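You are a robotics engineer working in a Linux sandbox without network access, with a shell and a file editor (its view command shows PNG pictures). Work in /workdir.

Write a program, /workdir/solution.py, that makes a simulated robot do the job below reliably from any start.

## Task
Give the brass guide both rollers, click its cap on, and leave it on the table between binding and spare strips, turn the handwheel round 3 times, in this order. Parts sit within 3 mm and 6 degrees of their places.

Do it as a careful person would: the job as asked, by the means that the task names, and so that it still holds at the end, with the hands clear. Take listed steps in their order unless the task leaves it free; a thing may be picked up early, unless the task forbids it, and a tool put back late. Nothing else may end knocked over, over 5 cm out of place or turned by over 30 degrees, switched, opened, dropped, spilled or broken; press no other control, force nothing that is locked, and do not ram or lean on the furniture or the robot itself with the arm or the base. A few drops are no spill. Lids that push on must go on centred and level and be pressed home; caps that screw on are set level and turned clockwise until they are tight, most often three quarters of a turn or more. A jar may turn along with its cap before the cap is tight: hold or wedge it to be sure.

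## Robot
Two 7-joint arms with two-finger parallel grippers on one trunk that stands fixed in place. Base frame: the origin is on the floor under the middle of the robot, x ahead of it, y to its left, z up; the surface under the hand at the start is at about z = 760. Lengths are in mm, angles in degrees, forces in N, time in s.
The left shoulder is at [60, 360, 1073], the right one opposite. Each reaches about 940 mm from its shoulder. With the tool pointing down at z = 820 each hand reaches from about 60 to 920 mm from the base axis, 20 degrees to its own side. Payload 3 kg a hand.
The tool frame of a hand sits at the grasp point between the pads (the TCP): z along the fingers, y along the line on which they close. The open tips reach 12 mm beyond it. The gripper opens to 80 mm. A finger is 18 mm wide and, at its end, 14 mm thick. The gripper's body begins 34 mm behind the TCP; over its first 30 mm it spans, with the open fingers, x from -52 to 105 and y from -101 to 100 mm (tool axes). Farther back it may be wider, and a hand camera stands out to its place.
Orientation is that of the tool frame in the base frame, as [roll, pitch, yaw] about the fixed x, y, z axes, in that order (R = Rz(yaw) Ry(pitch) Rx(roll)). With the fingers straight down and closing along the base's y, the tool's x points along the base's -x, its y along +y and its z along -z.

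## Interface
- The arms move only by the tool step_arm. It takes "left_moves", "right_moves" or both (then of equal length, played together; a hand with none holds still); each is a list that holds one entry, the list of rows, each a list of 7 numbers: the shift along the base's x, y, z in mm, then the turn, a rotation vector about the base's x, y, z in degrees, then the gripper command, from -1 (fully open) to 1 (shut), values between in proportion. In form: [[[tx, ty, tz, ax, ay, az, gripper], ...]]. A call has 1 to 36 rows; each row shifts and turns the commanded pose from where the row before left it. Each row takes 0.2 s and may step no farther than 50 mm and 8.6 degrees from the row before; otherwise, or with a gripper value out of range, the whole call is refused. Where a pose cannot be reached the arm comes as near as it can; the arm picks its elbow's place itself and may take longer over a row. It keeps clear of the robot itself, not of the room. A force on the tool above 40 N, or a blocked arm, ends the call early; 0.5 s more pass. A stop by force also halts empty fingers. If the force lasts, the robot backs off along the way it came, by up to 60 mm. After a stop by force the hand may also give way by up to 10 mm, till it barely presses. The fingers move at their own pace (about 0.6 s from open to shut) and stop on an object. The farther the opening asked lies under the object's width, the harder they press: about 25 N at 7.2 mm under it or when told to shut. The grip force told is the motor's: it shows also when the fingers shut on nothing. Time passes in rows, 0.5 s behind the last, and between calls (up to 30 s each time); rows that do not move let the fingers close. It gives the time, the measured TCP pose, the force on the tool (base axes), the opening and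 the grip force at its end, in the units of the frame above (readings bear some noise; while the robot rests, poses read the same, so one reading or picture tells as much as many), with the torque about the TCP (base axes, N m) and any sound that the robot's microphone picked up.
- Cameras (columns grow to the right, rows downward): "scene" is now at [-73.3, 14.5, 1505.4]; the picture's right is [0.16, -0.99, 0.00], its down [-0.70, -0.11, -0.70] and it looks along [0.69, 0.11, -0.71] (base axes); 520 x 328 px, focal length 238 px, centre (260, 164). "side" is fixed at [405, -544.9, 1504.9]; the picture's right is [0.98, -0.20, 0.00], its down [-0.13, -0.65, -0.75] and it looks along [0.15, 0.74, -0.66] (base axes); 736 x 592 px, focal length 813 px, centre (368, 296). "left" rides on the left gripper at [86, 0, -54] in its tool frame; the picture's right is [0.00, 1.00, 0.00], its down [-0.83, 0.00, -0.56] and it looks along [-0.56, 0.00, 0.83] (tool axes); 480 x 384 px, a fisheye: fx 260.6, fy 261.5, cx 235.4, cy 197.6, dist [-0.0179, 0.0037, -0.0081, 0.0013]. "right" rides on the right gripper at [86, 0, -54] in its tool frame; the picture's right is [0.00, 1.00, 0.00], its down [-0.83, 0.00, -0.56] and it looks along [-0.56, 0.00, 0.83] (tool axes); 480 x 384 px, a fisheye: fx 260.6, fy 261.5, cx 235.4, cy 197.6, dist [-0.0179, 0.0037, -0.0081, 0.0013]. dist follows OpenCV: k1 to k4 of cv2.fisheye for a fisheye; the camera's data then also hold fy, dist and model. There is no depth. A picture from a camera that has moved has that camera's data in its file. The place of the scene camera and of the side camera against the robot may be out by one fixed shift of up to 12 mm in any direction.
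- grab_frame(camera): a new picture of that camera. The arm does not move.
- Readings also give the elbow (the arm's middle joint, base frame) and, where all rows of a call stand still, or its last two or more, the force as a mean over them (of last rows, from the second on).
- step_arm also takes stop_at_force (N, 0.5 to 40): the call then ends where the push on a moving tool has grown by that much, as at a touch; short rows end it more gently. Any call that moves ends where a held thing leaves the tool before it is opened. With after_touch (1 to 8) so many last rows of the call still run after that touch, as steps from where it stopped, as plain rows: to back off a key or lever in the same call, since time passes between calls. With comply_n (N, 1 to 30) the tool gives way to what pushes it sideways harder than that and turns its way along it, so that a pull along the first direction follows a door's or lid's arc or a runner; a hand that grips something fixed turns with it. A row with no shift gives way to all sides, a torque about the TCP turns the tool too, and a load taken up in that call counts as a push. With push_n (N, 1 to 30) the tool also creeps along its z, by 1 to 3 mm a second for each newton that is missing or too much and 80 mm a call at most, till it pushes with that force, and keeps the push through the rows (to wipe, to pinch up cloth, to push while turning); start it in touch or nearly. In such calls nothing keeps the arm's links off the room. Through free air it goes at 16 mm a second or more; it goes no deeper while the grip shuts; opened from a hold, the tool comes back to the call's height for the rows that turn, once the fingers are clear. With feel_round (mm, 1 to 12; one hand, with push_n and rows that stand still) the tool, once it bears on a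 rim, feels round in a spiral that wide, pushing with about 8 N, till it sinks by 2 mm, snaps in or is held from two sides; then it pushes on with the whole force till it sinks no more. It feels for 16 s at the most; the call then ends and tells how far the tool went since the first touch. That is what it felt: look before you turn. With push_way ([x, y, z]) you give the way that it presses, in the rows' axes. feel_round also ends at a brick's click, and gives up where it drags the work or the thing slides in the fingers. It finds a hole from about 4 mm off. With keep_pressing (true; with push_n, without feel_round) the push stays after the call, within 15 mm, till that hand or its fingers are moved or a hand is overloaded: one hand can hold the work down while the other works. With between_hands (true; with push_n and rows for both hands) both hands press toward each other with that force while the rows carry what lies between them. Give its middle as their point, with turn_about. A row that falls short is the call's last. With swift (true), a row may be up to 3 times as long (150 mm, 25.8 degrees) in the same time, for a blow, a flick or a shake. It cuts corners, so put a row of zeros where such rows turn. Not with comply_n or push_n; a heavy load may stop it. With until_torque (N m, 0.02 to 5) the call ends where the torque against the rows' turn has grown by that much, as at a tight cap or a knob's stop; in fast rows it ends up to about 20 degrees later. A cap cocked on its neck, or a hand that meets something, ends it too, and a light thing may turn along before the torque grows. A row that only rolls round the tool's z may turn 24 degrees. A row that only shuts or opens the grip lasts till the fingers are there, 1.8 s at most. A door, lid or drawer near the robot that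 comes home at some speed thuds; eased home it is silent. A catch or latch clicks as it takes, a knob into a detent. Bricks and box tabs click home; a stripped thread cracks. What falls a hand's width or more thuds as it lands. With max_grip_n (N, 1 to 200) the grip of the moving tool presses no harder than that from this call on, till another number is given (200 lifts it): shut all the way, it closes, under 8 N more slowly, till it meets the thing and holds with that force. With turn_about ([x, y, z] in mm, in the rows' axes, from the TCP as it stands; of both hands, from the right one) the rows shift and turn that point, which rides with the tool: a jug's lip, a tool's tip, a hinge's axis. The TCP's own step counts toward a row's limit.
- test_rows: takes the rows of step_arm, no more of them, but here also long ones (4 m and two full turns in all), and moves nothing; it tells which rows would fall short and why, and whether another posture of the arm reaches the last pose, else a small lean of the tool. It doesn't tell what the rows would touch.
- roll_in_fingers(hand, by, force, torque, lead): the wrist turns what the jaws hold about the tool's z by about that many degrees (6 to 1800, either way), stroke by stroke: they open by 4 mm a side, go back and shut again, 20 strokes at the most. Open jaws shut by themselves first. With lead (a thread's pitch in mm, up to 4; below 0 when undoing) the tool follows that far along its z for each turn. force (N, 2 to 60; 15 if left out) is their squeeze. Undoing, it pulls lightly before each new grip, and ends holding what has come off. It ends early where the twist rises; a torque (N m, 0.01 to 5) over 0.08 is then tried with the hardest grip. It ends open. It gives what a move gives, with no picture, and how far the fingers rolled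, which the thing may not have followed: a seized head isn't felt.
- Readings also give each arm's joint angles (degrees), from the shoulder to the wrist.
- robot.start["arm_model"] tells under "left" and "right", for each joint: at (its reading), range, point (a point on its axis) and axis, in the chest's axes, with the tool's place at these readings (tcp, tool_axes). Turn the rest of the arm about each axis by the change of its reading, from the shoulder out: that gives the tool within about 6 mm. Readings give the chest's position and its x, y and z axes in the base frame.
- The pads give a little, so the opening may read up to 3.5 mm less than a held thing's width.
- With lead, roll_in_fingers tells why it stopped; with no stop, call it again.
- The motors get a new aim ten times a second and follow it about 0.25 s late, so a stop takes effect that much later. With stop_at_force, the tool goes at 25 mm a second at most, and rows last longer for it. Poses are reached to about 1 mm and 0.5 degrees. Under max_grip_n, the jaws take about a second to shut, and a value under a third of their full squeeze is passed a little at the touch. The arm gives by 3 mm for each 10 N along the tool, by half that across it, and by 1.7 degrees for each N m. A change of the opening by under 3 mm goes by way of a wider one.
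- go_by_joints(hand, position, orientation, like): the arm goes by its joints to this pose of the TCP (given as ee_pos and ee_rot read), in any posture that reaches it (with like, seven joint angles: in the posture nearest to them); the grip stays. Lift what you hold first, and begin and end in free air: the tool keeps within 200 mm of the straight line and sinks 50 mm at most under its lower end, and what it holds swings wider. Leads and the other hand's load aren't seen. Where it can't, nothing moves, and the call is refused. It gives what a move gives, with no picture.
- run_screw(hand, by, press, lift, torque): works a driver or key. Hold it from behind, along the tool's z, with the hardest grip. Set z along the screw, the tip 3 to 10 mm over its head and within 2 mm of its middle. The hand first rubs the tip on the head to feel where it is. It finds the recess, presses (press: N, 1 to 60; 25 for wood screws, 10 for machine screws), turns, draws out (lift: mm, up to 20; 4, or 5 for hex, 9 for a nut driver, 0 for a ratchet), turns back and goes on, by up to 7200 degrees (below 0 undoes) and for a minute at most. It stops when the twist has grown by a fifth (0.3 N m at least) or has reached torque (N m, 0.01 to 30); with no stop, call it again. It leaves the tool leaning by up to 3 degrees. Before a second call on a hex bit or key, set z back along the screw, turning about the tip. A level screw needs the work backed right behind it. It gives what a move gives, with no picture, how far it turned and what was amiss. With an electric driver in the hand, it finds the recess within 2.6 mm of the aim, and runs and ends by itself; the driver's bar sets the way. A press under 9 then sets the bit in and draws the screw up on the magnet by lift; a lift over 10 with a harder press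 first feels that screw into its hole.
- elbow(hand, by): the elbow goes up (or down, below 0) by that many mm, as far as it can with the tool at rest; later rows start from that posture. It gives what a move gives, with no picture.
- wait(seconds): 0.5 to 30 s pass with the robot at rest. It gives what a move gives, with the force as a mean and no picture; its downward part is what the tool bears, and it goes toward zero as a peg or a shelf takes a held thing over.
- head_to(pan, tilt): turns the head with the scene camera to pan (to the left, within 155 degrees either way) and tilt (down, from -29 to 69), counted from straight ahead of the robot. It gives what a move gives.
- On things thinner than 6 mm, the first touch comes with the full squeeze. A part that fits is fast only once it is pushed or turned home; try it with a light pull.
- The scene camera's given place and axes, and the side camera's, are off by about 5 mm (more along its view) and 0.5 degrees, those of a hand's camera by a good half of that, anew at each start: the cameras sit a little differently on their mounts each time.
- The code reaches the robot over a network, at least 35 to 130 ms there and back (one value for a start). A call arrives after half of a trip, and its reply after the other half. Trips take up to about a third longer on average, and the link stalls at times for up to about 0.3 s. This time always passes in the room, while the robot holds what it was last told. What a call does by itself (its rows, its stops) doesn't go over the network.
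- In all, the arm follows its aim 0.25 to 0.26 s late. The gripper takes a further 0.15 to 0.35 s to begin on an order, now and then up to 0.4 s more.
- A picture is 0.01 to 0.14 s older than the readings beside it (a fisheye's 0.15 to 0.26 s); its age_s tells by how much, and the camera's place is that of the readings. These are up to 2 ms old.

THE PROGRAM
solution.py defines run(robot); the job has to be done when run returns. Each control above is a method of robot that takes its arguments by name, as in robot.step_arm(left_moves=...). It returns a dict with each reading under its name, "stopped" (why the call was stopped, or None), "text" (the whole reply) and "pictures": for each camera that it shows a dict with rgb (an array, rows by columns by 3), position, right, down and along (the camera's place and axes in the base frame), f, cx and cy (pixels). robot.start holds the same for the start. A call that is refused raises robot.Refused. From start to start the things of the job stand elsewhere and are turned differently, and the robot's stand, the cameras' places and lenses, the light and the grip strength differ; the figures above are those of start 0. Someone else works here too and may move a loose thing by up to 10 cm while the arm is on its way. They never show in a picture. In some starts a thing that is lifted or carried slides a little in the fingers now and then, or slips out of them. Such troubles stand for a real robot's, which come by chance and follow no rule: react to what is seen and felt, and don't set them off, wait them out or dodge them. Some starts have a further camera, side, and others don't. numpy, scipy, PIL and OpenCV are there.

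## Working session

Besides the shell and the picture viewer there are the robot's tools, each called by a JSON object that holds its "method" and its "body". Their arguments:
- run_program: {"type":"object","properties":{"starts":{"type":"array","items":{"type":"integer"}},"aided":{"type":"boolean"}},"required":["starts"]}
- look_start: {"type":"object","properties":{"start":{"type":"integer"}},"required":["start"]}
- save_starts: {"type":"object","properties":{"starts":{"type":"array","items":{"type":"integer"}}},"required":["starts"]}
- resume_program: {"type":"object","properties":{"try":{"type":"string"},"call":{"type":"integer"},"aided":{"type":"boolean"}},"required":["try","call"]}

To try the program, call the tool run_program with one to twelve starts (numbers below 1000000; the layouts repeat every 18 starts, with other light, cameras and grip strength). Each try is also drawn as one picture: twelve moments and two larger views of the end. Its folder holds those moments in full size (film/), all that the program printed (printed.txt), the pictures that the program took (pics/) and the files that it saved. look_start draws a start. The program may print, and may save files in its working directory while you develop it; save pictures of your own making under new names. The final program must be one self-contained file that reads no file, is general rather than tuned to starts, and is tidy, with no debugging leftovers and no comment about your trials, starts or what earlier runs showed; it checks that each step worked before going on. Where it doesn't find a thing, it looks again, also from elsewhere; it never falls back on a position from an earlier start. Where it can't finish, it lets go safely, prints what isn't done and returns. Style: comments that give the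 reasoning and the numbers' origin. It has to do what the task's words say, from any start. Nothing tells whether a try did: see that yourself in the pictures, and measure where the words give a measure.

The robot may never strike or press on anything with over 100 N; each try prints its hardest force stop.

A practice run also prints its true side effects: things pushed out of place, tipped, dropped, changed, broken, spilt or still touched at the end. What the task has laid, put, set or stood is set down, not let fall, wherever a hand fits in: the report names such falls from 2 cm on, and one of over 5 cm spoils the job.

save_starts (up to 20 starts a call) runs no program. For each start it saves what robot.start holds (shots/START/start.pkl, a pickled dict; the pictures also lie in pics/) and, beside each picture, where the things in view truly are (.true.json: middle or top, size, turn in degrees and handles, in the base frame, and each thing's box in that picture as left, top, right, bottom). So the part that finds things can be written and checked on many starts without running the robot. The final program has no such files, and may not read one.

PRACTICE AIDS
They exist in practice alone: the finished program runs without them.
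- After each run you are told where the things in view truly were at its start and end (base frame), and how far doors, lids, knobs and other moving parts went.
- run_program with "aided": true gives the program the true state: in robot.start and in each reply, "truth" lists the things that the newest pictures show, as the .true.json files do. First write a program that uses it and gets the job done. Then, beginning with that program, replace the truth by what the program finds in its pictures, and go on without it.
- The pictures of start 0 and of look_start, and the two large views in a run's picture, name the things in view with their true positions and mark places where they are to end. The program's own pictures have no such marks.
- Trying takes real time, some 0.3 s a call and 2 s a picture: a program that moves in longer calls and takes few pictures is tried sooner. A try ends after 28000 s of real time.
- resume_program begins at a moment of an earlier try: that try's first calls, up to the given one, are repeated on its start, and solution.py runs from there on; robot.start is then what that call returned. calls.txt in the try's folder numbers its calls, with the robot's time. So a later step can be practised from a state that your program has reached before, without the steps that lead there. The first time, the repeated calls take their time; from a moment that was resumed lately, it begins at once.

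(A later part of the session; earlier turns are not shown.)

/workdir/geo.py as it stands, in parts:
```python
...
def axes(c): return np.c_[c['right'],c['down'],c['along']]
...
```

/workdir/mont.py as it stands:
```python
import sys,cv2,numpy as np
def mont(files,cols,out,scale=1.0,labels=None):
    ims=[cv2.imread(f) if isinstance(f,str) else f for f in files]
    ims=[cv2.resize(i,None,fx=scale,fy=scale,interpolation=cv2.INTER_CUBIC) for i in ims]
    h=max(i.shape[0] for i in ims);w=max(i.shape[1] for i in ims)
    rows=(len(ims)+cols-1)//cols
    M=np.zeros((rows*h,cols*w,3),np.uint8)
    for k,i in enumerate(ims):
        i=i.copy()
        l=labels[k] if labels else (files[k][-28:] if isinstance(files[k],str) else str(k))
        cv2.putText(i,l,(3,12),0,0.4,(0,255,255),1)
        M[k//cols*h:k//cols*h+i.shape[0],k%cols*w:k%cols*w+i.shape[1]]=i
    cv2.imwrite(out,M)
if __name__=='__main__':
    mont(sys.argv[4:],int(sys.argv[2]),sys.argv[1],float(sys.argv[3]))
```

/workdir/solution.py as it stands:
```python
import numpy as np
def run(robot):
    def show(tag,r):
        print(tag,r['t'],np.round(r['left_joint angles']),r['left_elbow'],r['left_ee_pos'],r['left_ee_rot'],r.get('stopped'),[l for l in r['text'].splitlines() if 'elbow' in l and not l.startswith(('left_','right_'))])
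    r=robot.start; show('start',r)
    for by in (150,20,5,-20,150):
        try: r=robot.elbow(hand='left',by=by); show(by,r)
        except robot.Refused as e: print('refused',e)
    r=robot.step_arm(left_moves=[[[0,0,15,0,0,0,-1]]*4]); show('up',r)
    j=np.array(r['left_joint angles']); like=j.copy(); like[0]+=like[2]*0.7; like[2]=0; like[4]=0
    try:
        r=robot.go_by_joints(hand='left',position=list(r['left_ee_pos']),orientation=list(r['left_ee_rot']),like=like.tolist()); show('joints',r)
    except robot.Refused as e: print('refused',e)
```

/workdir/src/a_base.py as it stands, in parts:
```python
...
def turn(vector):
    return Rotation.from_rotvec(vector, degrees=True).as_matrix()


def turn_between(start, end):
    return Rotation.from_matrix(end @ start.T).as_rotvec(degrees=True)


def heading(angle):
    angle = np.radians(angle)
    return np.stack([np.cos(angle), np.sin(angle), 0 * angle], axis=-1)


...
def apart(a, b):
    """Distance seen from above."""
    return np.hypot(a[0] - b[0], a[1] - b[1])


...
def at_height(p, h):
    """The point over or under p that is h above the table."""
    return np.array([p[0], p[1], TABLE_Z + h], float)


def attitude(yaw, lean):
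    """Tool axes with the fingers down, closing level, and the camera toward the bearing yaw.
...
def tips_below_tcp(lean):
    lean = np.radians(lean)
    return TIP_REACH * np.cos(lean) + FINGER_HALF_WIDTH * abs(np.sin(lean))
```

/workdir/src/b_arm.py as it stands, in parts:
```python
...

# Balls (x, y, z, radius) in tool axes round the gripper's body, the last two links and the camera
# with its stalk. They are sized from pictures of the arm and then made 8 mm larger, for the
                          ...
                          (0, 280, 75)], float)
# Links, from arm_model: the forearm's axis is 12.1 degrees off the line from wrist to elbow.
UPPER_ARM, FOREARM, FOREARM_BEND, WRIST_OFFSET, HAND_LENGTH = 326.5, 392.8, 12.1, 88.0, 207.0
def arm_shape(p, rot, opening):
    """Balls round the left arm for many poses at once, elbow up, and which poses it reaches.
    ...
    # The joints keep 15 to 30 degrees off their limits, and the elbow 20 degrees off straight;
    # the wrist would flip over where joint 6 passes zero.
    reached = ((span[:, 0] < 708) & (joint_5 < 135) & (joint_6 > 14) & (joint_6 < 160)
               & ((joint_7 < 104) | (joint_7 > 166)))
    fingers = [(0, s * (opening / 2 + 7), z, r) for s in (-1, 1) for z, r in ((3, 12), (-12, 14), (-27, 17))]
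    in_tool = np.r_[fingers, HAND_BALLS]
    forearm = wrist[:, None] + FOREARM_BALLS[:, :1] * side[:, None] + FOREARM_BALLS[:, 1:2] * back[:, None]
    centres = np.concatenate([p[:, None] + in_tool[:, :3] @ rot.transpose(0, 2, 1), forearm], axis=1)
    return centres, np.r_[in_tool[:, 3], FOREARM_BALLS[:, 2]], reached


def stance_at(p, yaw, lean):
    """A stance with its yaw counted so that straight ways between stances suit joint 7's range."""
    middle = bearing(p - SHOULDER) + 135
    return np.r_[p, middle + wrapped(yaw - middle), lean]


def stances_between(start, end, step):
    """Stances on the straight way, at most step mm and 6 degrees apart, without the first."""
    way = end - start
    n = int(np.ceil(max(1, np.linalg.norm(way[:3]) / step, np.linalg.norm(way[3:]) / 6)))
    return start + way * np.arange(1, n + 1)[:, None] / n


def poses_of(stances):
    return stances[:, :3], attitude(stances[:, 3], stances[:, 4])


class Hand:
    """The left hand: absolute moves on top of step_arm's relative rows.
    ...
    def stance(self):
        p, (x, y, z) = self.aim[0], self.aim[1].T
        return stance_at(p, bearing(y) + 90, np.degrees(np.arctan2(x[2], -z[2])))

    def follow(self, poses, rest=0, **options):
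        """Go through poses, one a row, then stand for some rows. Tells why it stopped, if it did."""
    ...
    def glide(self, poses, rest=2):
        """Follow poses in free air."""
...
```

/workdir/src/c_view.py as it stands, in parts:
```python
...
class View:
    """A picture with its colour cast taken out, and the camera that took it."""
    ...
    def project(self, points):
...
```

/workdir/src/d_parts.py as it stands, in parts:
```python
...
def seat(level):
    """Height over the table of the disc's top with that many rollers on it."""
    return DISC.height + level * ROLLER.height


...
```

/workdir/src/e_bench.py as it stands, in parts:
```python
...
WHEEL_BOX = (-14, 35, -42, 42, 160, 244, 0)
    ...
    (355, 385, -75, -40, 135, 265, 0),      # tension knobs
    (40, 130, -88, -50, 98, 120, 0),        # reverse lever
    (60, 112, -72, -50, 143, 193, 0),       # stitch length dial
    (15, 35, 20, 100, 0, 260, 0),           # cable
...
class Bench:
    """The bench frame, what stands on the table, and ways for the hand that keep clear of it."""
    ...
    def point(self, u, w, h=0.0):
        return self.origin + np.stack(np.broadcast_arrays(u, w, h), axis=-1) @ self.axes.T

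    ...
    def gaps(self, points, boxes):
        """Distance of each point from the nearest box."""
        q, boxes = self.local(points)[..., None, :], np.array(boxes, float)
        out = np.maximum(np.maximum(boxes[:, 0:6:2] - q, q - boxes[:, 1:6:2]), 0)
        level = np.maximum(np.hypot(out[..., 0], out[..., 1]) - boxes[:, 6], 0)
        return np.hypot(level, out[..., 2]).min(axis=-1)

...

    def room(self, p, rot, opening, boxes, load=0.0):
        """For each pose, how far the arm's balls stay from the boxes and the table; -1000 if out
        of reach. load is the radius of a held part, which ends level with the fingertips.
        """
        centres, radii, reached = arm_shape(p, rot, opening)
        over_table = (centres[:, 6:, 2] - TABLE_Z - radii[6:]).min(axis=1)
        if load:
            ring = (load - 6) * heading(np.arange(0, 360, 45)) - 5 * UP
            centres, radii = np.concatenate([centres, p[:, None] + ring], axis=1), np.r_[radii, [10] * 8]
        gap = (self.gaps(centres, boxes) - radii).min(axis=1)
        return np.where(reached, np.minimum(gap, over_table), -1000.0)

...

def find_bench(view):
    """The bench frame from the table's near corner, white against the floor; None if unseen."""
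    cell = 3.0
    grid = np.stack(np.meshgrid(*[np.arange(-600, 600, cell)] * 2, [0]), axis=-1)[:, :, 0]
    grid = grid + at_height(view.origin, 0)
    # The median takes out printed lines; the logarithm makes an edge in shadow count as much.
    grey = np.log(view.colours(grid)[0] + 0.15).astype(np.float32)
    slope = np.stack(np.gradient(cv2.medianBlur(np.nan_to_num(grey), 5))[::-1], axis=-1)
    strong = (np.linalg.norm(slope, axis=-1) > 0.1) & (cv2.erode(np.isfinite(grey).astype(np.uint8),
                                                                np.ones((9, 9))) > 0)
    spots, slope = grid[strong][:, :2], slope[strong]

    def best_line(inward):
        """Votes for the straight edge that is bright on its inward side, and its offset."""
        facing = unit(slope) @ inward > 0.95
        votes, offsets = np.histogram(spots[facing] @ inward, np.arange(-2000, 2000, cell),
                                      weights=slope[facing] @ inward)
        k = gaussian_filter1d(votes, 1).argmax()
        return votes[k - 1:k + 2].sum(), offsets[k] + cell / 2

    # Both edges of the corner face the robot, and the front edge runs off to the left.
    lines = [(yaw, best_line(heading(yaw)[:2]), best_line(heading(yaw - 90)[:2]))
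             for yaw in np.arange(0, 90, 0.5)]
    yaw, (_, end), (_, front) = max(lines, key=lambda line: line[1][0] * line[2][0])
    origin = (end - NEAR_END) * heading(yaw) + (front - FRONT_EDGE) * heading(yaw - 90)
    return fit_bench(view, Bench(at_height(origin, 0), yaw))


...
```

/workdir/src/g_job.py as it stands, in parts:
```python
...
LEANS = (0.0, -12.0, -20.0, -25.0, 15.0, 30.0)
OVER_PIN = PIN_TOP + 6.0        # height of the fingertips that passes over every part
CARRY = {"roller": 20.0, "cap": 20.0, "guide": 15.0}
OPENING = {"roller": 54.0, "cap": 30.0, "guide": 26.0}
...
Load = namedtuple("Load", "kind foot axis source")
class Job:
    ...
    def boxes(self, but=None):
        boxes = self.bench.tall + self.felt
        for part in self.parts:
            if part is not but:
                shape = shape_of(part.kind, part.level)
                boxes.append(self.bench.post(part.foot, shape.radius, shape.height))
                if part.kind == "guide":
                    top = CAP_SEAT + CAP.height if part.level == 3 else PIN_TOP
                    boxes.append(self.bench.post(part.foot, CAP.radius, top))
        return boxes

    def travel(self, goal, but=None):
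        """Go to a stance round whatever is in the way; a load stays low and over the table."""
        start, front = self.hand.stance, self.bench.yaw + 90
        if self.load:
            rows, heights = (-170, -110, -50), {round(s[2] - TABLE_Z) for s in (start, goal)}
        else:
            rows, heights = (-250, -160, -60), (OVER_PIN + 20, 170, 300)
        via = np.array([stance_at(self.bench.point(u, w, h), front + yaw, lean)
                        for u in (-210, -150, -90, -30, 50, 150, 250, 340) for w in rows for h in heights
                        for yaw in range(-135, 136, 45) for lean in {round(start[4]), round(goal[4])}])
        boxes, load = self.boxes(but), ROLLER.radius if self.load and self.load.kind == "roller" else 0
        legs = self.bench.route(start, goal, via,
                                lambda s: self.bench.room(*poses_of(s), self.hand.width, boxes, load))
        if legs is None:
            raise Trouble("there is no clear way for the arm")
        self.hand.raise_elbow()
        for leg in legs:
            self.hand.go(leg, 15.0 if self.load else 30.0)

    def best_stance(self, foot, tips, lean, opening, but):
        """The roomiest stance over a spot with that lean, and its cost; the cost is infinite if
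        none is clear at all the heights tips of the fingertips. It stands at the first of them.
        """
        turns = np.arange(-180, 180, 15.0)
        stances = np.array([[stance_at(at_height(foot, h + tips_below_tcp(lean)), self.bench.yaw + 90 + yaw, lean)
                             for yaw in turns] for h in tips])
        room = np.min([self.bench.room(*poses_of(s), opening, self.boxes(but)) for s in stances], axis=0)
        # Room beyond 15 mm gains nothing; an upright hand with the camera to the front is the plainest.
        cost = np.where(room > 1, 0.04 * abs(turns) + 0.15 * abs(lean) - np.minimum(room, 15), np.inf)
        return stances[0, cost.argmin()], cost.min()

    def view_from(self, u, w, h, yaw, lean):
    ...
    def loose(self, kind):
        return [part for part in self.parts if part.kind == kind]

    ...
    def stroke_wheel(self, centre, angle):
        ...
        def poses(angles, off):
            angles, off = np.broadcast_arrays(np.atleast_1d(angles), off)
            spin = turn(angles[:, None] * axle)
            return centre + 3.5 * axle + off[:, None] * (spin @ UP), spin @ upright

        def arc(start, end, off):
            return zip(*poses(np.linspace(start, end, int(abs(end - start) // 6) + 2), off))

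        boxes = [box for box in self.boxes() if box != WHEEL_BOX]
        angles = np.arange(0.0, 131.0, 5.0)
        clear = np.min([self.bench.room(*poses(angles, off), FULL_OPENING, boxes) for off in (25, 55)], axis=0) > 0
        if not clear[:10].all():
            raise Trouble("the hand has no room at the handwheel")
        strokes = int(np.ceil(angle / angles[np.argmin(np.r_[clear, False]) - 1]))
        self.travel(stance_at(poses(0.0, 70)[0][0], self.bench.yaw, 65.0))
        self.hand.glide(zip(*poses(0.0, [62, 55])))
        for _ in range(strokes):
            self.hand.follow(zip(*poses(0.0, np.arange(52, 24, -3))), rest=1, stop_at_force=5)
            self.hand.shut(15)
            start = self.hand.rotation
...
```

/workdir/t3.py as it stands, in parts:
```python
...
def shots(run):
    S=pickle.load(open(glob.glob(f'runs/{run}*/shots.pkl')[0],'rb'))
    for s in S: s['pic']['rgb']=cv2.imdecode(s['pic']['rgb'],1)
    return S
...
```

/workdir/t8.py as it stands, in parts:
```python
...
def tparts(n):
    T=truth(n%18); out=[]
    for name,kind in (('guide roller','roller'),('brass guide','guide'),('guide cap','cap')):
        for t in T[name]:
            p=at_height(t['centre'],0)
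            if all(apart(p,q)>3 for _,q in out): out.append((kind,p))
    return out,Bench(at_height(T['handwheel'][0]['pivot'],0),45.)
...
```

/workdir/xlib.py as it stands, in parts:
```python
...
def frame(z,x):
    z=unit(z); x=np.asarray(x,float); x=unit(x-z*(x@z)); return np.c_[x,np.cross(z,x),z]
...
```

```bash
cd /workdir && python3 - <<'E'
p='src/b_arm.py'; s=open(p).read()
a=s.index('# Balls (x, y, z, radius)'); b=s.index('# Links, from')
s=s[:a]+'''# Balls (x, y, z, radius) in tool axes round the gripper's body with its back at x = -52, the last
# two links and the camera with its stalk. They are sized from the robot's description and from
# pictures of the arm, and then made 8 mm larger for the errors of servo and bench frame.
HAND_BALLS = np.array([(0, y, z, 35) for y in (-76, -40, 0, 40, 76) for z in (-60, -85)]
                      + [(-30, y, -52, 30) for y in (-78, -47, -16, 16, 47, 78)]
                      + [(0, 0, -115, 52), (0, 0, -150, 54), (0, 50, -125, 44), (0, -50, -125, 44),
                         (0, 0, -200, 58), (0, 0, -243, 58), (92, 0, -64, 32), (50, 0, -85, 24)], float)
# The forearm passes the wrist on one side: (sideways, toward the elbow, radius).
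FOREARM_BALLS = np.array([(0, 0, 56), (80, 0, 52), (85, 70, 45), (60, 140, 48), (30, 200, 58),
                          (0, 280, 60)], float)
'''+s[b:]
s=s.replace('''    return centres, np.r_[in_tool[:, 3], FOREARM_BALLS[:, 2]], reached
''','''    # The arm picks its elbow's place itself, and the straighter the wrist, the more that swings
    # the forearm round the hand.
    swing = 12 / np.sin(np.radians(np.clip(joint_6, 14, 90)))
    radii = np.c_[np.tile(in_tool[:, 3], (len(p), 1)), FOREARM_BALLS[:, 2] + swing[:, None]]
    return centres, radii, reached
''')
open(p,'w').write(s)

p='src/e_bench.py'; s=open(p).read()
a=s.index('    def room(self'); b=s.index('def find_bench')
s=s[:a]+'''    def room(self, p, rot, opening, low=(), load=0.0):
        """For each pose, how far the arm's balls stay from the tall things, and how far from the
        table and the boxes low. A pose out of reach has none of the second kind.

        load is the radius of a held part, which ends level with the fingertips.
        """
        centres, radii, reached = arm_shape(p, rot, opening)
        from_low = (centres[..., 2] - TABLE_Z - radii)[:, 6:].min(axis=1)
        if load:
            ring = (load - 6) * heading(np.arange(0, 360, 45)) - 5 * UP
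            centres = np.concatenate([centres, p[:, None] + ring], axis=1)
            radii = np.c_[radii, np.full((len(p), len(ring)), 10)]
        if len(low):
            from_low = np.minimum(from_low, (self.gaps(centres, low) - radii).min(axis=1))
        return np.c_[(self.gaps(centres, self.tall) - radii).min(axis=1),
                     np.where(reached, from_low, np.minimum(from_low, -5))]


def route(start, goal, via, room, margin):
    """The shortest chain of straight legs over some of the stances via, or None.

    The legs keep a margin from the tall things. Where an end has less room, they gain 1 mm of it
    for each 10 mm from there. This is A* that checks a leg only when its turn comes; a degree
    counts as a mm, and a leg as 30 more.
    """
    ends = np.array([start, goal])
    at_ends = room(ends) - 1

    def clear(stances):
        funnels = at_ends + 0.1 * np.linalg.norm(stances[:, None] - ends, axis=-1)[..., None]
        return np.all(room(stances) >= np.minimum(funnels.min(axis=1), [margin, 0]), axis=1)

    if at_ends[1].min() < -1:
        return None
    nodes = np.r_[ends, via[clear(via)]]
    lengths = np.linalg.norm(nodes[:, None] - nodes, axis=-1) + 30
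    queue, came_from = [(0.0, 0.0, 0, 0)], {}
    for _ in range(2000):
        while queue and queue[0][2] in came_from:
            heapq.heappop(queue)
        if not queue:
            break
        _, gone, node, last = heapq.heappop(queue)
        if node and not clear(stances_between(nodes[last], nodes[node], 10)).all():
            continue
        came_from[node] = last
        if node == 1:
            chain = [1]
            while came_from[chain[0]]:
                chain.insert(0, came_from[chain[0]])
            return nodes[chain]
        for other, length in enumerate(gone + lengths[node]):
            # Counting what is left twice finds a way much sooner, and hardly a longer one.
            heapq.heappush(queue, (length + 2 * (other != 1) * lengths[other, 1], length, other, node))
    return None


'''+s[b:]
open(p,'w').write(s)

p='src/g_job.py'; s=open(p).read()
s=s.replace('''        boxes = self.bench.tall + self.felt
''','''        boxes = list(self.felt)
''')
s=s.replace('''        legs = self.bench.route(start, goal, via,
                                lambda s: self.bench.room(*poses_of(s), self.hand.width, boxes, load))
        if legs is None:
            raise''','''        for margin in (25, 8):
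            legs = route(start, goal, via, lambda s: self.bench.room(*poses_of(s), self.hand.width, boxes, load),
                         margin)
            if legs is not None:
                break
        else:
            raise''')
s=s.replace('''        room = np.min([self.bench.room(*poses_of(s), opening, self.boxes(but)) for s in stances], axis=0)
        # Room beyond 15 mm gains nothing; an upright hand with the camera to the front is the plainest.
        cost = np.where(room > 1, 0.04 * abs(turns) + 0.15 * abs(lean) - np.minimum(room, 15), np.inf)
''','''        room = np.min([self.bench.room(*poses_of(s), opening, self.boxes(but)) for s in stances], axis=0)
        # An upright hand with the camera to the front is the plainest; room counts up to a limit.
        cost = 0.04 * abs(turns) + 0.15 * abs(lean) - np.minimum(room, [25, 10]).sum(axis=1)
        cost[room.min(axis=1) < 1] = np.inf
''')
s=s.replace('''        boxes = [box for box in self.boxes() if box != WHEEL_BOX]
        angles = np.arange(0.0, 131.0, 5.0)
        clear = np.min([self.bench.room(*poses(angles, off), FULL_OPENING, boxes) for off in (25, 55)], axis=0) > 0
''','''        around = Bench(self.bench.origin, self.bench.yaw)
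        around.tall = [box for box in self.bench.tall if box != WHEEL_BOX]
        angles = np.arange(0.0, 131.0, 5.0)
        clear = np.min([around.room(*poses(angles, off), FULL_OPENING) for off in (25, 55)], axis=(0, 2)) > 0
''')
open(p,'w').write(s)
E
cat > plan.py <<'E'
# offline planning test with a fake hand
import sys; A=sys.argv[1:]; sys.argv=sys.argv[:1]
from t8 import *
CAN=[t for t in shots('014_start107')[-1]['bench'][2][9:]]
class FH:
    def __init__(s,st): s.stance=st; s.width=80.; s.minroom=1e9; s.legs=0
    def raise_elbow(s): pass
    def go(s,g,step=8):
        s.minroom=min(s.minroom,s.b.room(*poses_of(stances_between(s.stance,g,10)),s.width)[:,0].min()); s.stance=g.copy(); s.legs+=1
def job(n):
    TP,B=tparts(n); B.tall+=CAN
    j=Job.__new__(Job); j.bench=B; j.load=None; j.felt=[]; j.parts=[Part(k,p,0,1) for k,p in TP]
    j.hand=FH(stance_at(at_height((580,-10),420),135,15)); j.hand.b=B
    return j
def go(j,st,tag,but=None):
    j.hand.minroom=1e9; j.hand.legs=0; t=time.time()
    try: j.travel(st,but)
    except Trouble: return f' {tag}:FAIL({time.time()-t:.0f}s)'
    dt=time.time()-t
    return f' {tag}{j.hand.minroom:.0f}'+("'"*(j.hand.legs-1))+(f'({dt:.0f}s)' if dt>2 else '')
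def view(j,u,w,h,yaw,lean,tag): return go(j,stance_at(j.bench.point(u,w,h),45+yaw,lean),tag)
def move(j,part,goal,goal_tips,goal_part):
    floor,op=seat(2) if part.kind=='guide' else 0.,OPENING[part.kind]; hover=max(OVER_PIN,floor+26); j.hand.width=op
    plans=[(j.best_stance(part.foot,(hover,floor+1),lean,op,part),j.best_stance(goal,goal_tips,lean,op,goal_part)) for lean in LEANS]
    (st,c),(st2,c2)=min(plans,key=lambda p:p[0][1]+p[1][1])
    if not np.isfinite(c+c2): return f' {part.kind}:NOROOM'
    o=go(j,st,f'{part.kind[0].upper()}[{st[3]-135:.0f},{st[4]:.0f}]',part)
    j.parts=[p for p in j.parts if p is not part]; j.load=Load(part.kind,None,None,None); j.hand.width=39 if part.kind=='roller' else 15
    j.hand.stance[2]=760+floor+CARRY[part.kind]+1+tips_below_tcp(st[4])
    st2[2]=760+(46 if part.kind!='guide' else floor+17)+tips_below_tcp(st[4])
    o+=go(j,st2,f'>[{st2[3]-135:.0f}]'); j.load=None; j.hand.width=op; j.hand.stance[2]+=15
    return o
if __name__=='__main__':
  for n in map(int,A) if A else range(18):
    j=job(n); o=f'{n:2d}'+view(j,-60,-200,170,90,-12,'S')
    for lv in range(3):
        g=j.guide; part=min(j.loose('roller' if lv<2 else 'cap'),key=lambda p:apart(p.foot,g.foot))
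        o+=move(j,part,g.foot,(OVER_PIN,seat(lv)),g); j.parts=[p._replace(level=lv+1) if p is g else p for p in j.parts]
    o+=view(j,330,-190,120,120,-12,'gap'); place=j.bench.point(360,-135)
    o+=move(j,j.guide,place,(seat(2),seat(2)+30),j.guide); j.parts=[Part('guide',place,3,1)]; j.hand.width=80
    o+=view(j,-72,10,235,0,42,'W')+view(j,-72,-30,235,0,42,'W')
    c=j.bench.point(-1.5,0,202); o+=go(j,stance_at(c-3.5*j.bench.axes[:,0]+70*UP,45,65.),'pre')
    ar=Bench(j.bench.origin,45.); ar.tall=[b for b in j.bench.tall if b!=WHEEL_BOX]; ang=np.arange(0,131.,5); ax=-j.bench.axes[:,0]; sp=turn(ang[:,None]*ax)
    r=np.min([ar.room(c+3.5*ax+off*(sp@UP),sp@attitude(45.,65.),80) for off in (25,55)],axis=0)
    o+=f' arc{ang[np.argmin(np.r_[r.min(1)>0,False])-1]:.0f} {r[:25,0].min():.0f}'
    print(o,flush=True)
E
python3 plan.py
```

```text
 0 S46 roller:NOROOM roller:NOROOM cap:NOROOM gap49 guide:NOROOM W28'' W44 pre8' arc130 5
 1 S67 roller:NOROOM roller:NOROOM cap:NOROOM gap49 guide:NOROOM W28'' W44 pre8' arc130 5
 2 S46 R[60,-12]60 >[0]5'' R[-45,-12]11' >[0]5''' C[-15,-12]10'' >[0]5'' gap8 G[-15,-25]9 >[0]15' W25'' W44 pre8' arc130 5
 3 S42 R[-30,0]28 >[15]13' R[0,0]14' >[15]13' C[60,-12]16'' >[45]13' gap16' G[60,-20]9' >[0]:FAIL(7s) W19' W44 pre8' arc130 5
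 4 S42 R[-75,30]26' >[-105]16 R[0,30]14' >[-105]16' C[15,30]13'' >[-105]16'' gap13' G[-105,30]14' >[135]7''''(6s) W14'' W44 pre8' arc130 5
 5 S42 R[-60,0]26 >[45]26' R[30,0]26' >[15]26'' C[75,-20]10'' >[60]16' gap26' G[60,-20]35'' >[0]:FAIL(5s) W31' W44 pre8' arc130 5
 6 S67 R[-30,0]24 >[30]24' R[0,0]27 >[30]24 C[-45,-12]23''' >[15]26'' gap27' G[60,-25]31' >[0]:FAIL(6s) W30' W44 pre8' arc130 5
 7 S55 R[75,-20]42' >[0]:FAIL(3s) R[-45,-20]26'' >[0]11'(3s) C[-30,-20]29' >[0]8''(3s) gap25 G[0,-25]27 >[0]28' W25'' W44 pre8' arc130 5
 8 S46 R[-30,-12]32 >[0]9'' R[-45,-12]14' >[0]9'' C[15,-12]14'' >[0]9' gap13' G[-15,-25]11 >[0]11 W25'' W44 pre8' arc130 5
 9 S75 R[-30,-20]25' >[0]7'' R[-30,-20]13' >[0]7'' C[-15,-20]12'' >[0]7'' gap11 guide:NOROOM W28'' W44 pre8' arc130 5
10 S27 R[-45,0]36 >[45]22' R[0,0]29 >[45]22 C[0,0]29' >[45]22' gap23' G[60,-20]27' >[0]:FAIL(2s) W29' W44 pre8' arc130 5
11 S46 roller:NOROOM roller:NOROOM cap:NOROOM gap49 guide:NOROOM W28'' W44 pre8' arc130 5
12 S42 R[0,0]37 >[0]7' R[-45,-12]10' >[0]10''(5s) C[30,-12]22'' >[0]8'(4s) gap21' G[-15,-25]20 >[0]22 W25'' W44 pre8' arc130 5
13 S27 R[-30,-25]7' >[-15]2'' R[-45,-25]7' >[-15]2''(3s) C[-45,-25]7'' >[-15]2''(3s) gap12 G[-15,-25]3 >[0]7 W25'' W44 pre8' arc130 5
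14 S27 R[45,0]64 >[15]3 R[0,30]6' >[-105]19' cap:NOROOM gap19' G[-105,30]17' >[135]7''''(7s) W14'' W44 pre8' arc130 5
15 S40 R[75,-12]35 >[0]10''''(9s) R[-45,-12]16' >[0]10''(6s) C[75,-12]16' >[0]10'''(7s) gap16' G[-15,-25]14 >[0]14 W25'' W44 pre8' arc130 5
16 S56 R[-30,0]37 >[45]39'' R[0,0]45 >[15]28 C[75,-12]28' >[45]31' gap27' G[60,-25]32' >[0]:FAIL(3s) W34' W44 pre8' arc130 5
17 S27 roller:NOROOM roller:NOROOM C[-150,-25]31' >[-15]4''' gap15 G[-15,-25]5 >[0]9 W25'' W44 pre8' arc125 5
```

```bash
cd /workdir && tail -3 runs/014_start106/calls.txt; cat > e9.py <<'E'

def run(robot):
    np.set_printoptions(precision=1,suppress=True)
    h=Hand(robot); b=Bench(np.array([731.9,17.7,760.]),45.)
    h.go(stance_at(b.point(-100,-170,200),90,20),25)
    h.go(stance_at(b.point(-90,-135,120),45,55),25)
    for lean,roll in ((55,0),(65,0),(75,0),(82,0),(70,12),(70,-12),(70,24),(70,-24)):
        R=attitude(45.,float(lean))@turn([0,0,roll]); top=b.point(-90,-125 if roll==0 else -110,100)
        def way(p,R,step):
            p0,R0=h.aim; v=turn_between(R0,R); n=int(max(np.linalg.norm(p-p0)/step,np.linalg.norm(v)/5))+1
            return [(p0+(p-p0)*k/n,turn(v*k/n)@R0) for k in range(1,n+1)]
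        h.glide(way(top,R,15))
        f0=h.force; t0=np.array(h.reply['left_wrist_torque'])
        s=h.follow(way(at_height(top,8),R,2.5),stop_at_force=3)
        z=h.position[2]-760
        h.follow(way(h.aim[0]-[0,0,3.],h.aim[1],1),rest=4)
        F=h.force-f0; T=np.array(h.reply['left_wrist_torque'])-t0
        # contact point on the table plane
        z2=h.position[2]-760; r=np.array([(-T[1]*1000-z2*F[0])/F[2],(T[0]*1000-z2*F[1])/F[2],-z2])
        print(lean,roll,'touch',bool(s),round(z,1),round(z2,1),F,T*100,'tool',r@h.rotation,h.reply['left_joint angles'])
        h.glide(way(top,R,15))
E
cat src/a_base.py src/b_arm.py src/e_bench.py e9.py > solution.py
```

```text
252 450.0 s elbow
253 454.4 s step_arm
254 454.5 s grab_frame
```

{"method": "resume_program", "body": {"try": "014_start106", "call": 254}}

```text
start 106: the program ran to its end; ended at 574 s after 34 calls; force stops 0; side effects: none; picture: runs/016_start106/film.png
truly, at the start (base frame, mm): table between binding and spare strips top [891.0, 368.0, 760.0], turned -135.0 degrees; brass guide middle [600.0, 115.0, 777.0], turned 110.0 degrees; guide roller middle [556.0, 64.0, 765.0], turned -122.0 degrees; guide roller middle [500.0, 15.0, 765.0], turned -140.0 degrees; guide cap middle [666.0, -17.0, 768.0], turned -141.0 degrees; handwheel middle [734.0, 20.0, 962.0], turned to 0.0 degrees (shut 0.0, open 360.0); speed dial middle [745.0, 88.0, 1037.0], turned to 0.0 degrees (shut -90.0, open 90.0); counter reset button middle [775.0, 110.0, 1025.0], slid to -0.0 (shut 0.0, open 3.0); red thread cone middle [796.0, -251.0, 890.0], turned -135.0 degrees; stitch length dial middle [748.0, 121.0, 928.0], turned to -15.0 degrees (shut -105.0, open 105.0); oil can middle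 [587.0, -219.0, 853.0], turned -35.0 degrees; needle lamp switch middle [871.0, 165.0, 1015.0], turned to -40.0 degrees (shut -40.0, open 40.0); bobbin winder latch middle [788.0, 37.0, 1020.0], turned to -35.0 degrees (shut -35.0, open 10.0); bobbin winder spindle middle [807.0, 63.0, 1014.0], turned to 0.0 degrees (shut 0.0, open 360.0); reverse lever middle [744.0, 122.0, 868.0], turned to -0.0 degrees (shut 0.0, open 25.0); upper tension knob middle [952.0, 320.0, 1010.0], turned to 0.0 degrees (shut -150.0, open 150.0)
truly, at the end (base frame, mm): table between binding and spare strips top [891.0, 368.0, 760.0], turned -135.0 degrees; brass guide middle [899.0, 367.0, 777.0], turned 145.0 degrees; guide roller middle [531.0, -32.0, 765.0], turned -112.0 degrees; guide roller middle [899.0, 367.0, 769.0], turned -106.0 degrees; guide cap middle [666.0, -17.0, 768.0], turned -141.0 degrees; handwheel middle [734.0, 20.0, 962.0], turned to 1054.3 degrees (shut 0.0, open 360.0); white tailor's chalk middle [635.0, 47.0, 763.0], turned -115.0 degrees; reverse lever middle [744.0, 122.0, 868.0], turned to -0.0 degrees (shut 0.0, open 25.0); white bobbin middle [720.0, -55.0, 768.0], turned -135.0 degrees; empty bobbin middle [694.0, -86.0, 768.0], turned -135.0 degrees; marker pen middle [466.0, -86.0, 769.0], turned 169.0 degrees; stitch length dial middle [748.0, 121.0, 928.0], turned to -15.0 degrees (shut -105.0, open 105.0); bobbin tray middle [707.0, -99.0, 768.0], turned -129.0 degrees; power switch middle [521.0, 94.0, 682.0], turned to 40.0 degrees (shut -40.0, open 40.0); black bobbin middle [745.0, -78.0, 768.0], turned -135.0 degrees; red bobbin middle [724.0, -107.0, 768.0], turned -135.0 degrees
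truly, parts that move: handwheel turns from 0 (shut) to 360 (open) degrees: 0 at the start, -2.7 to 1054.3 on the way, 1054.3 at the end; speed dial turns from -90 (shut) to 90 (open) degrees: 0 at the start, 0 to 0 on the way, 0 at the end; counter reset button slides from 0 (shut) to 3 (open) mm: -0 at the start, -0 to -0 on the way, -0 at the end; stitch length dial turns from -105 (shut) to 105 (open) degrees: -15 at the start, -15 to -15 on the way, -15 at the end; needle lamp switch turns from -40 (shut) to 40 (open) degrees: -40 at the start, -40 to -40 on the way, -40 at the end; bobbin winder latch turns from -35 (shut) to 10 (open) degrees: -35 at the start, -35 to -35 on the way, -35 at the end; bobbin winder spindle turns from 0 (shut) to 360 (open) degrees: 0 at the start, 0 to 0 on the way, 0 at the end; reverse lever turns from 0 (shut) to 25 (open) degrees: -0 at the start, -0 to -0 on the way, -0 at the end
55 0 touch True 27.6 27.2 [-2.2  2.7  7.1] [-31.  27. -19.] tool [-56.3  17.4 -32. ] [50.2, 42.2, -7.7, 107.7, -67.2, 55.3, -37.7]
65 0 touch True 38.2 37.3 [-1.9  2.2  7.5] [-38.  30. -11.] tool [-62.2  22.  -43.2] [53.9, 44.3, -8.7, 106.0, -71.1, 64.1, -33.4]
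75 0 touch True 47.5 46.5 [-0.6  1.4  8.1] [-37.  28.  -7.] tool [-60.8  16.2 -45.3] [57.3, 47.6, -9.8, 103.4, -73.4, 73.2, -31.6]
82 0 touch True 54.1 53.6 [-0.9  1.1  5.3] [-27.  17.  -6.] tool [-62.   27.2 -51. ] [59.6, 49.9, -10.9, 102.1, -75.4, 78.9, -29.6]
70 12 touch True 44.6 43.8 [0.9 0.8 5.6] [-23.  25.  -2.] tool [-64.9  10.  -50.3] [54.2, 47.3, -7.8, 101.4, -72.3, 70.0, -46.0]
70 -12 touch True 44.0 43.1 [-1.4  1.9  5.7] [-22.  36. -12.] tool [-65.2 -13.7 -54.9] [55.0, 47.4, -8.8, 101.6, -71.9, 69.3, -22.3]
70 24 touch True 42.2 41.5 [-0.6  1.6  5.6] [-24.  36. -15.] tool [-63.1  24.6 -61.1] [53.0, 47.2, -6.5, 101.8, -73.5, 69.9, -57.9]
70 -24 touch True 43.5 42.8 [-0.7  1.2  6.9] [-30.  28.  -8.] tool [-60.6 -16.  -42.6] [54.9, 47.5, -8.8, 101.3, -71.7, 69.2, -10.0]
```

```bash
cd /workdir && cat > e9.py <<'E'

def run(robot):
    np.set_printoptions(precision=1,suppress=True)
    h=Hand(robot); b=Bench(np.array([661.2,-53,760.]),45.)
    h.go(stance_at(b.point(270,-260,400),90,0),25)
    h.go(stance_at(b.point(270,-230,200),-20,40),25)
    h.go(np.r_[b.point(270,-170,110),-45,55],25)
    for lean,roll in ((45,0),(55,0),(65,0),(75,0),(85,0),(70,10),(70,-10),(70,20),(70,-20),(70,30),(70,-30)):
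        R=attitude(-45.,float(lean))@turn([0,0,roll]); top=b.point(270,-125,90)
        def way(p,R,step):
            p0,R0=h.aim; v=turn_between(R0,R); n=int(max(np.linalg.norm(p-p0)/step,np.linalg.norm(v)/5))+1
            return [(p0+(p-p0)*k/n,turn(v*k/n)@R0) for k in range(1,n+1)]
        try: h.glide(way(top,R,15))
        except Trouble as e: print(lean,roll,e); continue
        f0=h.force; t0=np.array(h.reply['left_wrist_torque'])
        s=h.follow(way(at_height(top,8),R,2.5),stop_at_force=3)
        z=h.position[2]-760
        h.follow(way(h.aim[0]-[0,0,3.],h.aim[1],1),rest=4)
        F=h.force-f0; T=np.array(h.reply['left_wrist_torque'])-t0
        z2=h.position[2]-760; r=np.array([(-T[1]*1000-z2*F[0])/F[2],(T[0]*1000-z2*F[1])/F[2],-z2])
        print(lean,roll,'touch',bool(s),round(z,1),round(z2,1),F,'tool',r@h.rotation,np.round(h.reply['left_joint angles']))
        if (lean,roll)==(85,0): robot.grab_frame(camera='scene')
        h.glide(way(top,R,15))
E
cat src/a_base.py src/b_arm.py src/e_bench.py e9.py > solution.py
```

```text
(no output)
```

{"method": "run_program", "body": {"starts": [102], "aided": true}}

```text
start 102: the program ran to its end; ended at 137 s after 48 calls; force stops 0; side effects: none; picture: runs/017_start102/film.png
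truly, at the start (base frame, mm): table between binding and spare strips top [820.0, 297.0, 760.0], turned -135.0 degrees; brass guide middle [617.0, 122.0, 777.0], turned -120.0 degrees; guide roller middle [484.0, 5.0, 765.0], turned -131.0 degrees; guide roller middle [447.0, -71.0, 765.0], turned -146.0 degrees; guide cap middle [553.0, -92.0, 768.0], turned -139.0 degrees; handwheel middle [663.0, -51.0, 962.0], turned to 0.0 degrees (shut 0.0, open 360.0); speed dial middle [674.0, 17.0, 1037.0], turned to 0.0 degrees (shut -90.0, open 90.0); bobbin winder spindle middle [736.0, -8.0, 1014.0], turned to 0.0 degrees (shut 0.0, open 360.0); counter reset button middle [704.0, 40.0, 1025.0], slid to -0.0 (shut 0.0, open 3.0); red thread cone middle [725.0, -322.0, 890.0], turned -135.0 degrees; oil can middle [516.0, -290.0, 853.0], turned -35.0 degrees; stitch button middle [723.0, 58.0, 1025.0], slid to -0.0 (shut 0.0, open 3.0); stitch length dial middle [678.0, 51.0, 928.0], turned to -15.0 degrees (shut -105.0, open 105.0); upper tension knob middle [881.0, 250.0, 1010.0], turned to 0.0 degrees (shut -150.0, open 150.0); needle lamp switch middle [800.0, 94.0, 1015.0], turned to -40.0 degrees (shut -40.0, open 40.0); empty bobbin middle [624.0, -157.0, 768.0], turned -135.0 degrees
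truly, at the end (base frame, mm): table between binding and spare strips top [820.0, 297.0, 760.0], turned -135.0 degrees; brass guide middle [617.0, 122.0, 777.0], turned -120.0 degrees; guide roller middle [484.0, 5.0, 765.0], turned -131.0 degrees; guide roller middle [447.0, -71.0, 765.0], turned -146.0 degrees; guide cap middle [553.0, -92.0, 768.0], turned -139.0 degrees; handwheel middle [663.0, -51.0, 962.0], turned to 0.0 degrees (shut 0.0, open 360.0); binding strip middle [829.0, 155.0, 761.0]; lower tension knob middle [877.0, 256.0, 905.0], turned to 0.0 degrees (shut -150.0, open 150.0); binding strip middle [804.0, 135.0, 762.0]; binding strip middle [822.0, 139.0, 762.0]; binding strip middle [787.0, 114.0, 763.0]; binding strip middle [809.0, 117.0, 766.0]; binding strip middle [789.0, 98.0, 763.0]; binding strip at the needle middle [901.0, 281.0, 762.0]; reverse lever middle [673.0, 52.0, 868.0], turned to -0.0 degrees (shut 0.0, open 25.0); presser foot middle [955.0, 229.0, 794.0], slid to 1.6 (shut 0.0, open 14.0)
truly, parts that move: handwheel turns from 0 (shut) to 360 (open) degrees: 0 at the start, 0 to 0 on the way, 0 at the end; speed dial turns from -90 (shut) to 90 (open) degrees: 0 at the start, 0 to 0 on the way, 0 at the end; bobbin winder spindle turns from 0 (shut) to 360 (open) degrees: 0 at the start, 0 to 0 on the way, 0 at the end; counter reset button slides from 0 (shut) to 3 (open) mm: -0 at the start, -0 to -0 on the way, -0 at the end; stitch button slides from 0 (shut) to 3 (open) mm: -0 at the start, -0 to -0 on the way, -0 at the end; stitch length dial turns from -105 (shut) to 105 (open) degrees: -15 at the start, -15 to -15 on the way, -15 at the end; upper tension knob turns from -150 (shut) to 150 (open) degrees: 0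 at the start, 0 to 0 on the way, 0 at the end; needle lamp switch turns from -40 (shut) to 40 (open) degrees: -40 at the start, -40 to -40 on the way, -40 at the end
45 0 touch True 16.5 16.1 [-0.9  0.6  5.1] tool [-7.3 46.4 16.1] [ -39.   73.   46.   98.  -64.    1. -190.]
55 0 touch True 17.0 16.6 [1.1 0.3 4.7] tool [-33.   32.2 -17.8] [ -41.   79.   47.   96.  -67.   -8. -192.]
65 0 touch True 28.2 28.0 [-0.2 -1.8  6.2] tool [-47.5  -0.6 -35.4] [ -47.   89.   54.   95.  -75.  -12. -195.]
75 0 touch True 55.0 51.5 [-0.8  0.4  0.1] tool [ 38.3 319.3 325.1] [ -52.   98.   60.   98.  -73.  -14. -209.]
85 0 touch True 47.6 47.1 [-0.9 -1.1  2.7] tool [-54.3 -23.6 -68.9] [ -42.   99.   54.   78. -102.  -32. -172.]
70 10 touch True 35.4 34.9 [-1.7 -1.9  7. ] tool [-51.5  13.  -42.5] [ -45.   92.   53.   86. -100.  -17. -180.]
70 -10 touch True 34.9 34.8 [-2.7 -2.4  6.5] tool [-56.  -11.1 -53.1] [ -42.   88.   49.   86.  -95.  -21. -161.]
70 20 touch True 35.8 35.3 [-1.5 -2.8  8.8] tool [-49.4   6.6 -30.1] [ -37.   83.   42.   86.  -87.  -27. -191.]
70 -20 touch True 35.7 35.0 [-3.  -1.1  7.9] tool [-52.4 -12.8 -43.1] [ -40.   86.   46.   87.  -91.  -23. -152.]
70 30 touch True 44.0 43.5 [3.8 0.6 6. ] tool [-10.8  97.7 -29.1] [ -44.   91.   54.   83. -112.  -17. -187.]
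70 -30 touch True 43.7 42.6 [-0.9 -0.8  5.3] tool [-19.1 -94.4 -46.2] [ -46.   90.   53.   87.  -98.  -16. -143.]
```

```bash
cd /workdir && python3 - <<'E'
p='src/b_arm.py'; s=open(p).read()
a=s.index('# Balls (x, y, z, radius)'); b=s.index('# The forearm passes')
s=s[:a]+'''# Balls (x, y, z, radius) in tool axes round the gripper's body, its round middle (52 mm in radius
# from z = -44 on, measured by touch), the last two links and the camera with its stalk (measured
# in pictures). They have 8 mm to spare for the errors of servo and bench frame.
HAND_BALLS = np.array([(0, y, z, 35) for y in (-76, -40, 40, 76) for z in (-60, -85)]
                      + [(*(36 * heading(a)[:2]), -57, 25) for a in (-45, 0, 45, 135, 160, 180, 200, 225)]
                      + [(0, 0, -88, 60), (0, 0, -115, 60), (0, 0, -150, 54), (0, 50, -125, 44),
                         (0, -50, -125, 44), (0, 0, -200, 58), (0, 0, -243, 58), (92, 0, -64, 32)], float)
'''+s[b:]
open(p,'w').write(s)
E
cat > t13.py <<'E'
from t3 import *
from mont import mont
ims=[]
for run,ks in (('014_start106',(-1,-2,-3)),('012',(41,42,11))):
  S=shots(run); b=Bench(np.array([731.9,17.7,760]) if '106' in run else np.array([696.6,-17.7,760]),45.)
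  for k in ks:
    if (run,k)==('014_start106',-3): continue
    s=S[k]; v=View(s['pic'],s['mount']); z=2.4
    im=cv2.resize(np.clip((np.clip(v.rgb,0,None)**0.7)*220,0,255).astype(np.uint8),None,fx=z,fy=z,interpolation=cv2.INTER_CUBIC)
    for bx,c in zip([FIXED_BOXES[i] for i in (0,4,5,6)],((0,255,0),(255,0,0),(0,0,255),(255,0,255))):
        for ax in range(3):
            o=[i for i in range(3) if i!=ax]
            for a in (0,1):
                for bb in (0,1):
                    P=np.zeros((30,3)); P[:,ax]=np.linspace(bx[2*ax],bx[2*ax+1],30); P[:,o[0]]=bx[2*o[0]+a]; P[:,o[1]]=bx[2*o[1]+bb]
                    cv2.polylines(im,[((v.project(b.point(*P.T))+.5)*z).astype(np.int32)],False,c,1)
    c=v.project(b.point(85,-60,150))*z; im=cv2.copyMakeBorder(im,400,400,400,400,0); cx,cy=int(c[0])+400,int(c[1])+400
    ims.append(im[cy-230:cy+230,cx-300:cx+300].copy())
mont([ims[i] for i in (0,1,3,4)],2,'v/a.png',1.0)
E
python3 t13.py
```

```text
(no output)
```

View /workdir/v/a.png

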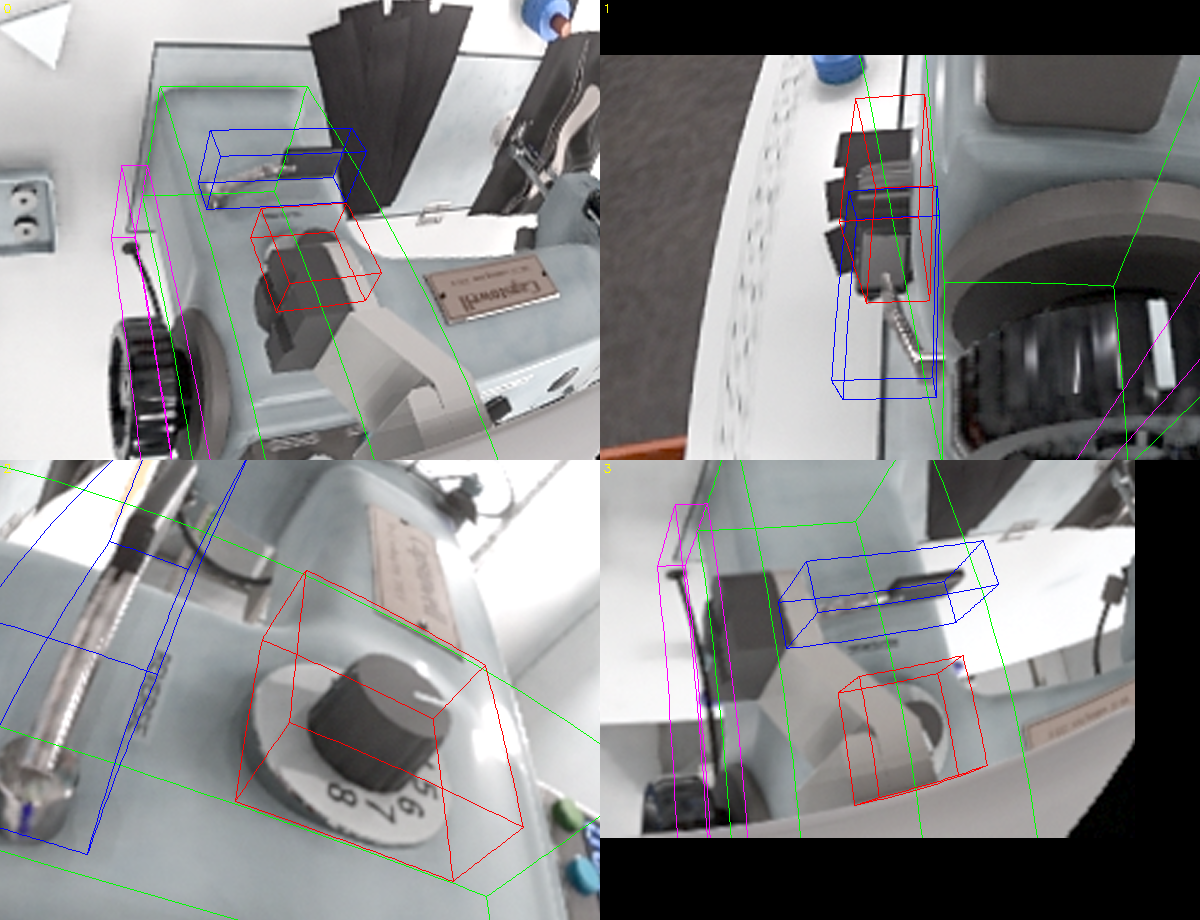

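```bash
cd /workdir && python3 - <<'E'
p='src/e_bench.py'; s=open(p).read()
s=s.replace('''    (40, 130, -88, -50, 98, 120, 0),        # reverse lever
''','''    (40, 82, -73, -50, 98, 116, 0),         # reverse lever
    (82, 124, -83, -50, 104, 118, 0),       # its paddle
''')
open(p,'w').write(s)
E
(python3 plan.py 0 1 2 3 4 5 6 7 8 > /tmp/a.txt & python3 plan.py 9 10 11 12 13 14 15 16 17 > /tmp/b.txt; wait); cat /tmp/a.txt /tmp/b.txt
```

```text
 0 S71 R[60,-20]64' >[-15]:FAIL(13s) R[-45,-20]35' >[-15]12' C[45,-20]21'' >[-15]:FAIL(11s) gap26' G[-15,-25]19 >[0]18' W27'' W44 pre8' arc130 5
 1 S92 R[0,-12]54 >[0]7' R[-15,-12]13 >[0]7 C[0,-12]13' >[0]7' gap10 G[-15,-25]15 >[0]17' W27'' W44 pre8' arc130 5
 2 S71 R[-30,-20]32 >[-15]19' R[-45,-20]28' >[-15]19' C[-30,-20]28'' >[-15]19'' gap26 G[-15,-25]26 >[0]25' W27'' W44 pre8' arc130 5
 3 S67 R[-30,0]37 >[0]25' R[0,0]28 >[0]25 C[75,-12]26'' >[-15]25'' gap36 G[-30,-25]22 >[0]23 W27'' W44 pre8' arc130 5
 4 S67 R[45,-12]82 >[-15]22' R[-45,-12]28' >[45]24'' C[0,-12]30' >[45]24' gap30' G[60,-25]28'' >[0]:FAIL(7s) W25' W44 pre8' arc130 5
 5 S67 R[-30,0]32 >[45]34' R[30,0]26' >[0]25' C[75,-25]5' >[-30]:FAIL(7s) gap12'' G[-30,-25]32 >[0]28 W27'' W44 pre8' arc130 5
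 6 S92 R[-30,0]31 >[30]29' R[0,0]42 >[0]37 C[-45,-12]23''' >[0]26'' gap41 G[60,-25]28' >[0]:FAIL(11s) W34'' W44 pre8' arc130 5
 7 S74 R[-30,-20]31 >[0]30 R[-45,-20]30 >[0]29 C[-30,-20]29 >[0]29 gap36 G[0,-25]35 >[0]28 W27'' W44 pre8' arc130 5
 8 S71 R[-45,-20]38 >[-15]23' R[-45,-20]32' >[-15]23' C[30,-20]21'' >[-15]:FAIL(11s) gap28' G[-15,-25]30 >[0]27 W27'' W44 pre8' arc130 5
 9 S99 R[-30,-20]37 >[0]14 R[-30,-20]21 >[0]14 C[-15,-20]21' >[0]14' gap22 guide:NOROOM W32'' W44 pre8' arc130 5
10 S50 R[-45,0]36 >[15]32' R[0,0]39 >[0]33 C[0,0]30' >[0]33' gap25 G[60,-20]29' >[0]:FAIL(5s) W25' W44 pre8' arc130 5
11 S71 R[60,-20]31 >[-15]:FAIL(13s) R[-45,-20]32'' >[-15]7'' C[-45,-20]18' >[-15]7'' gap16 G[-15,-25]14 >[0]14' W27'' W44 pre8' arc130 5
12 S67 R[-45,-12]43 >[-15]23' R[-45,-12]31' >[0]24' C[30,-12]27' >[0]24'' gap29 G[-15,-25]39 >[0]28 W27'' W44 pre8' arc130 5
13 S50 R[75,-12]55 >[0]3'''(2s) R[-45,-20]10' >[-15]11' C[45,-20]24''' >[-15]:FAIL(6s) gap27' G[-30,-25]15 >[0]16' W27'' W44 pre8' arc130 5
14 S50 R[15,0]71 >[0]16' R[0,0]19 >[0]16 C[75,-20]6'' >[75]10' gap11' G[-30,-25]14 >[0]15 W27'' W44 pre8' arc130 5
15 S61 R[-30,-20]30 >[-15]26'' R[-45,-20]34' >[-15]26' C[45,-20]22''' >[-15]:FAIL(4s) gap30' G[-15,-25]33 >[0]28 W27'' W44 pre8' arc130 5
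16 S79 R[-30,0]46 >[45]48'' R[0,0]56 >[0]50 C[60,-20]26' >[-30]:FAIL(9s) gap30''(2s) G[-15,-25]53 >[0]28 W27'' W44 pre8' arc130 5
17 S45 R[90,-12]24' >[-15]:FAIL(10s) R[-60,-12]34' >[-15]14'' C[-60,-12]24' >[-15]14'' gap20 G[-30,-25]16 >[0]22 W27'' W44 pre8' arc125 5
```

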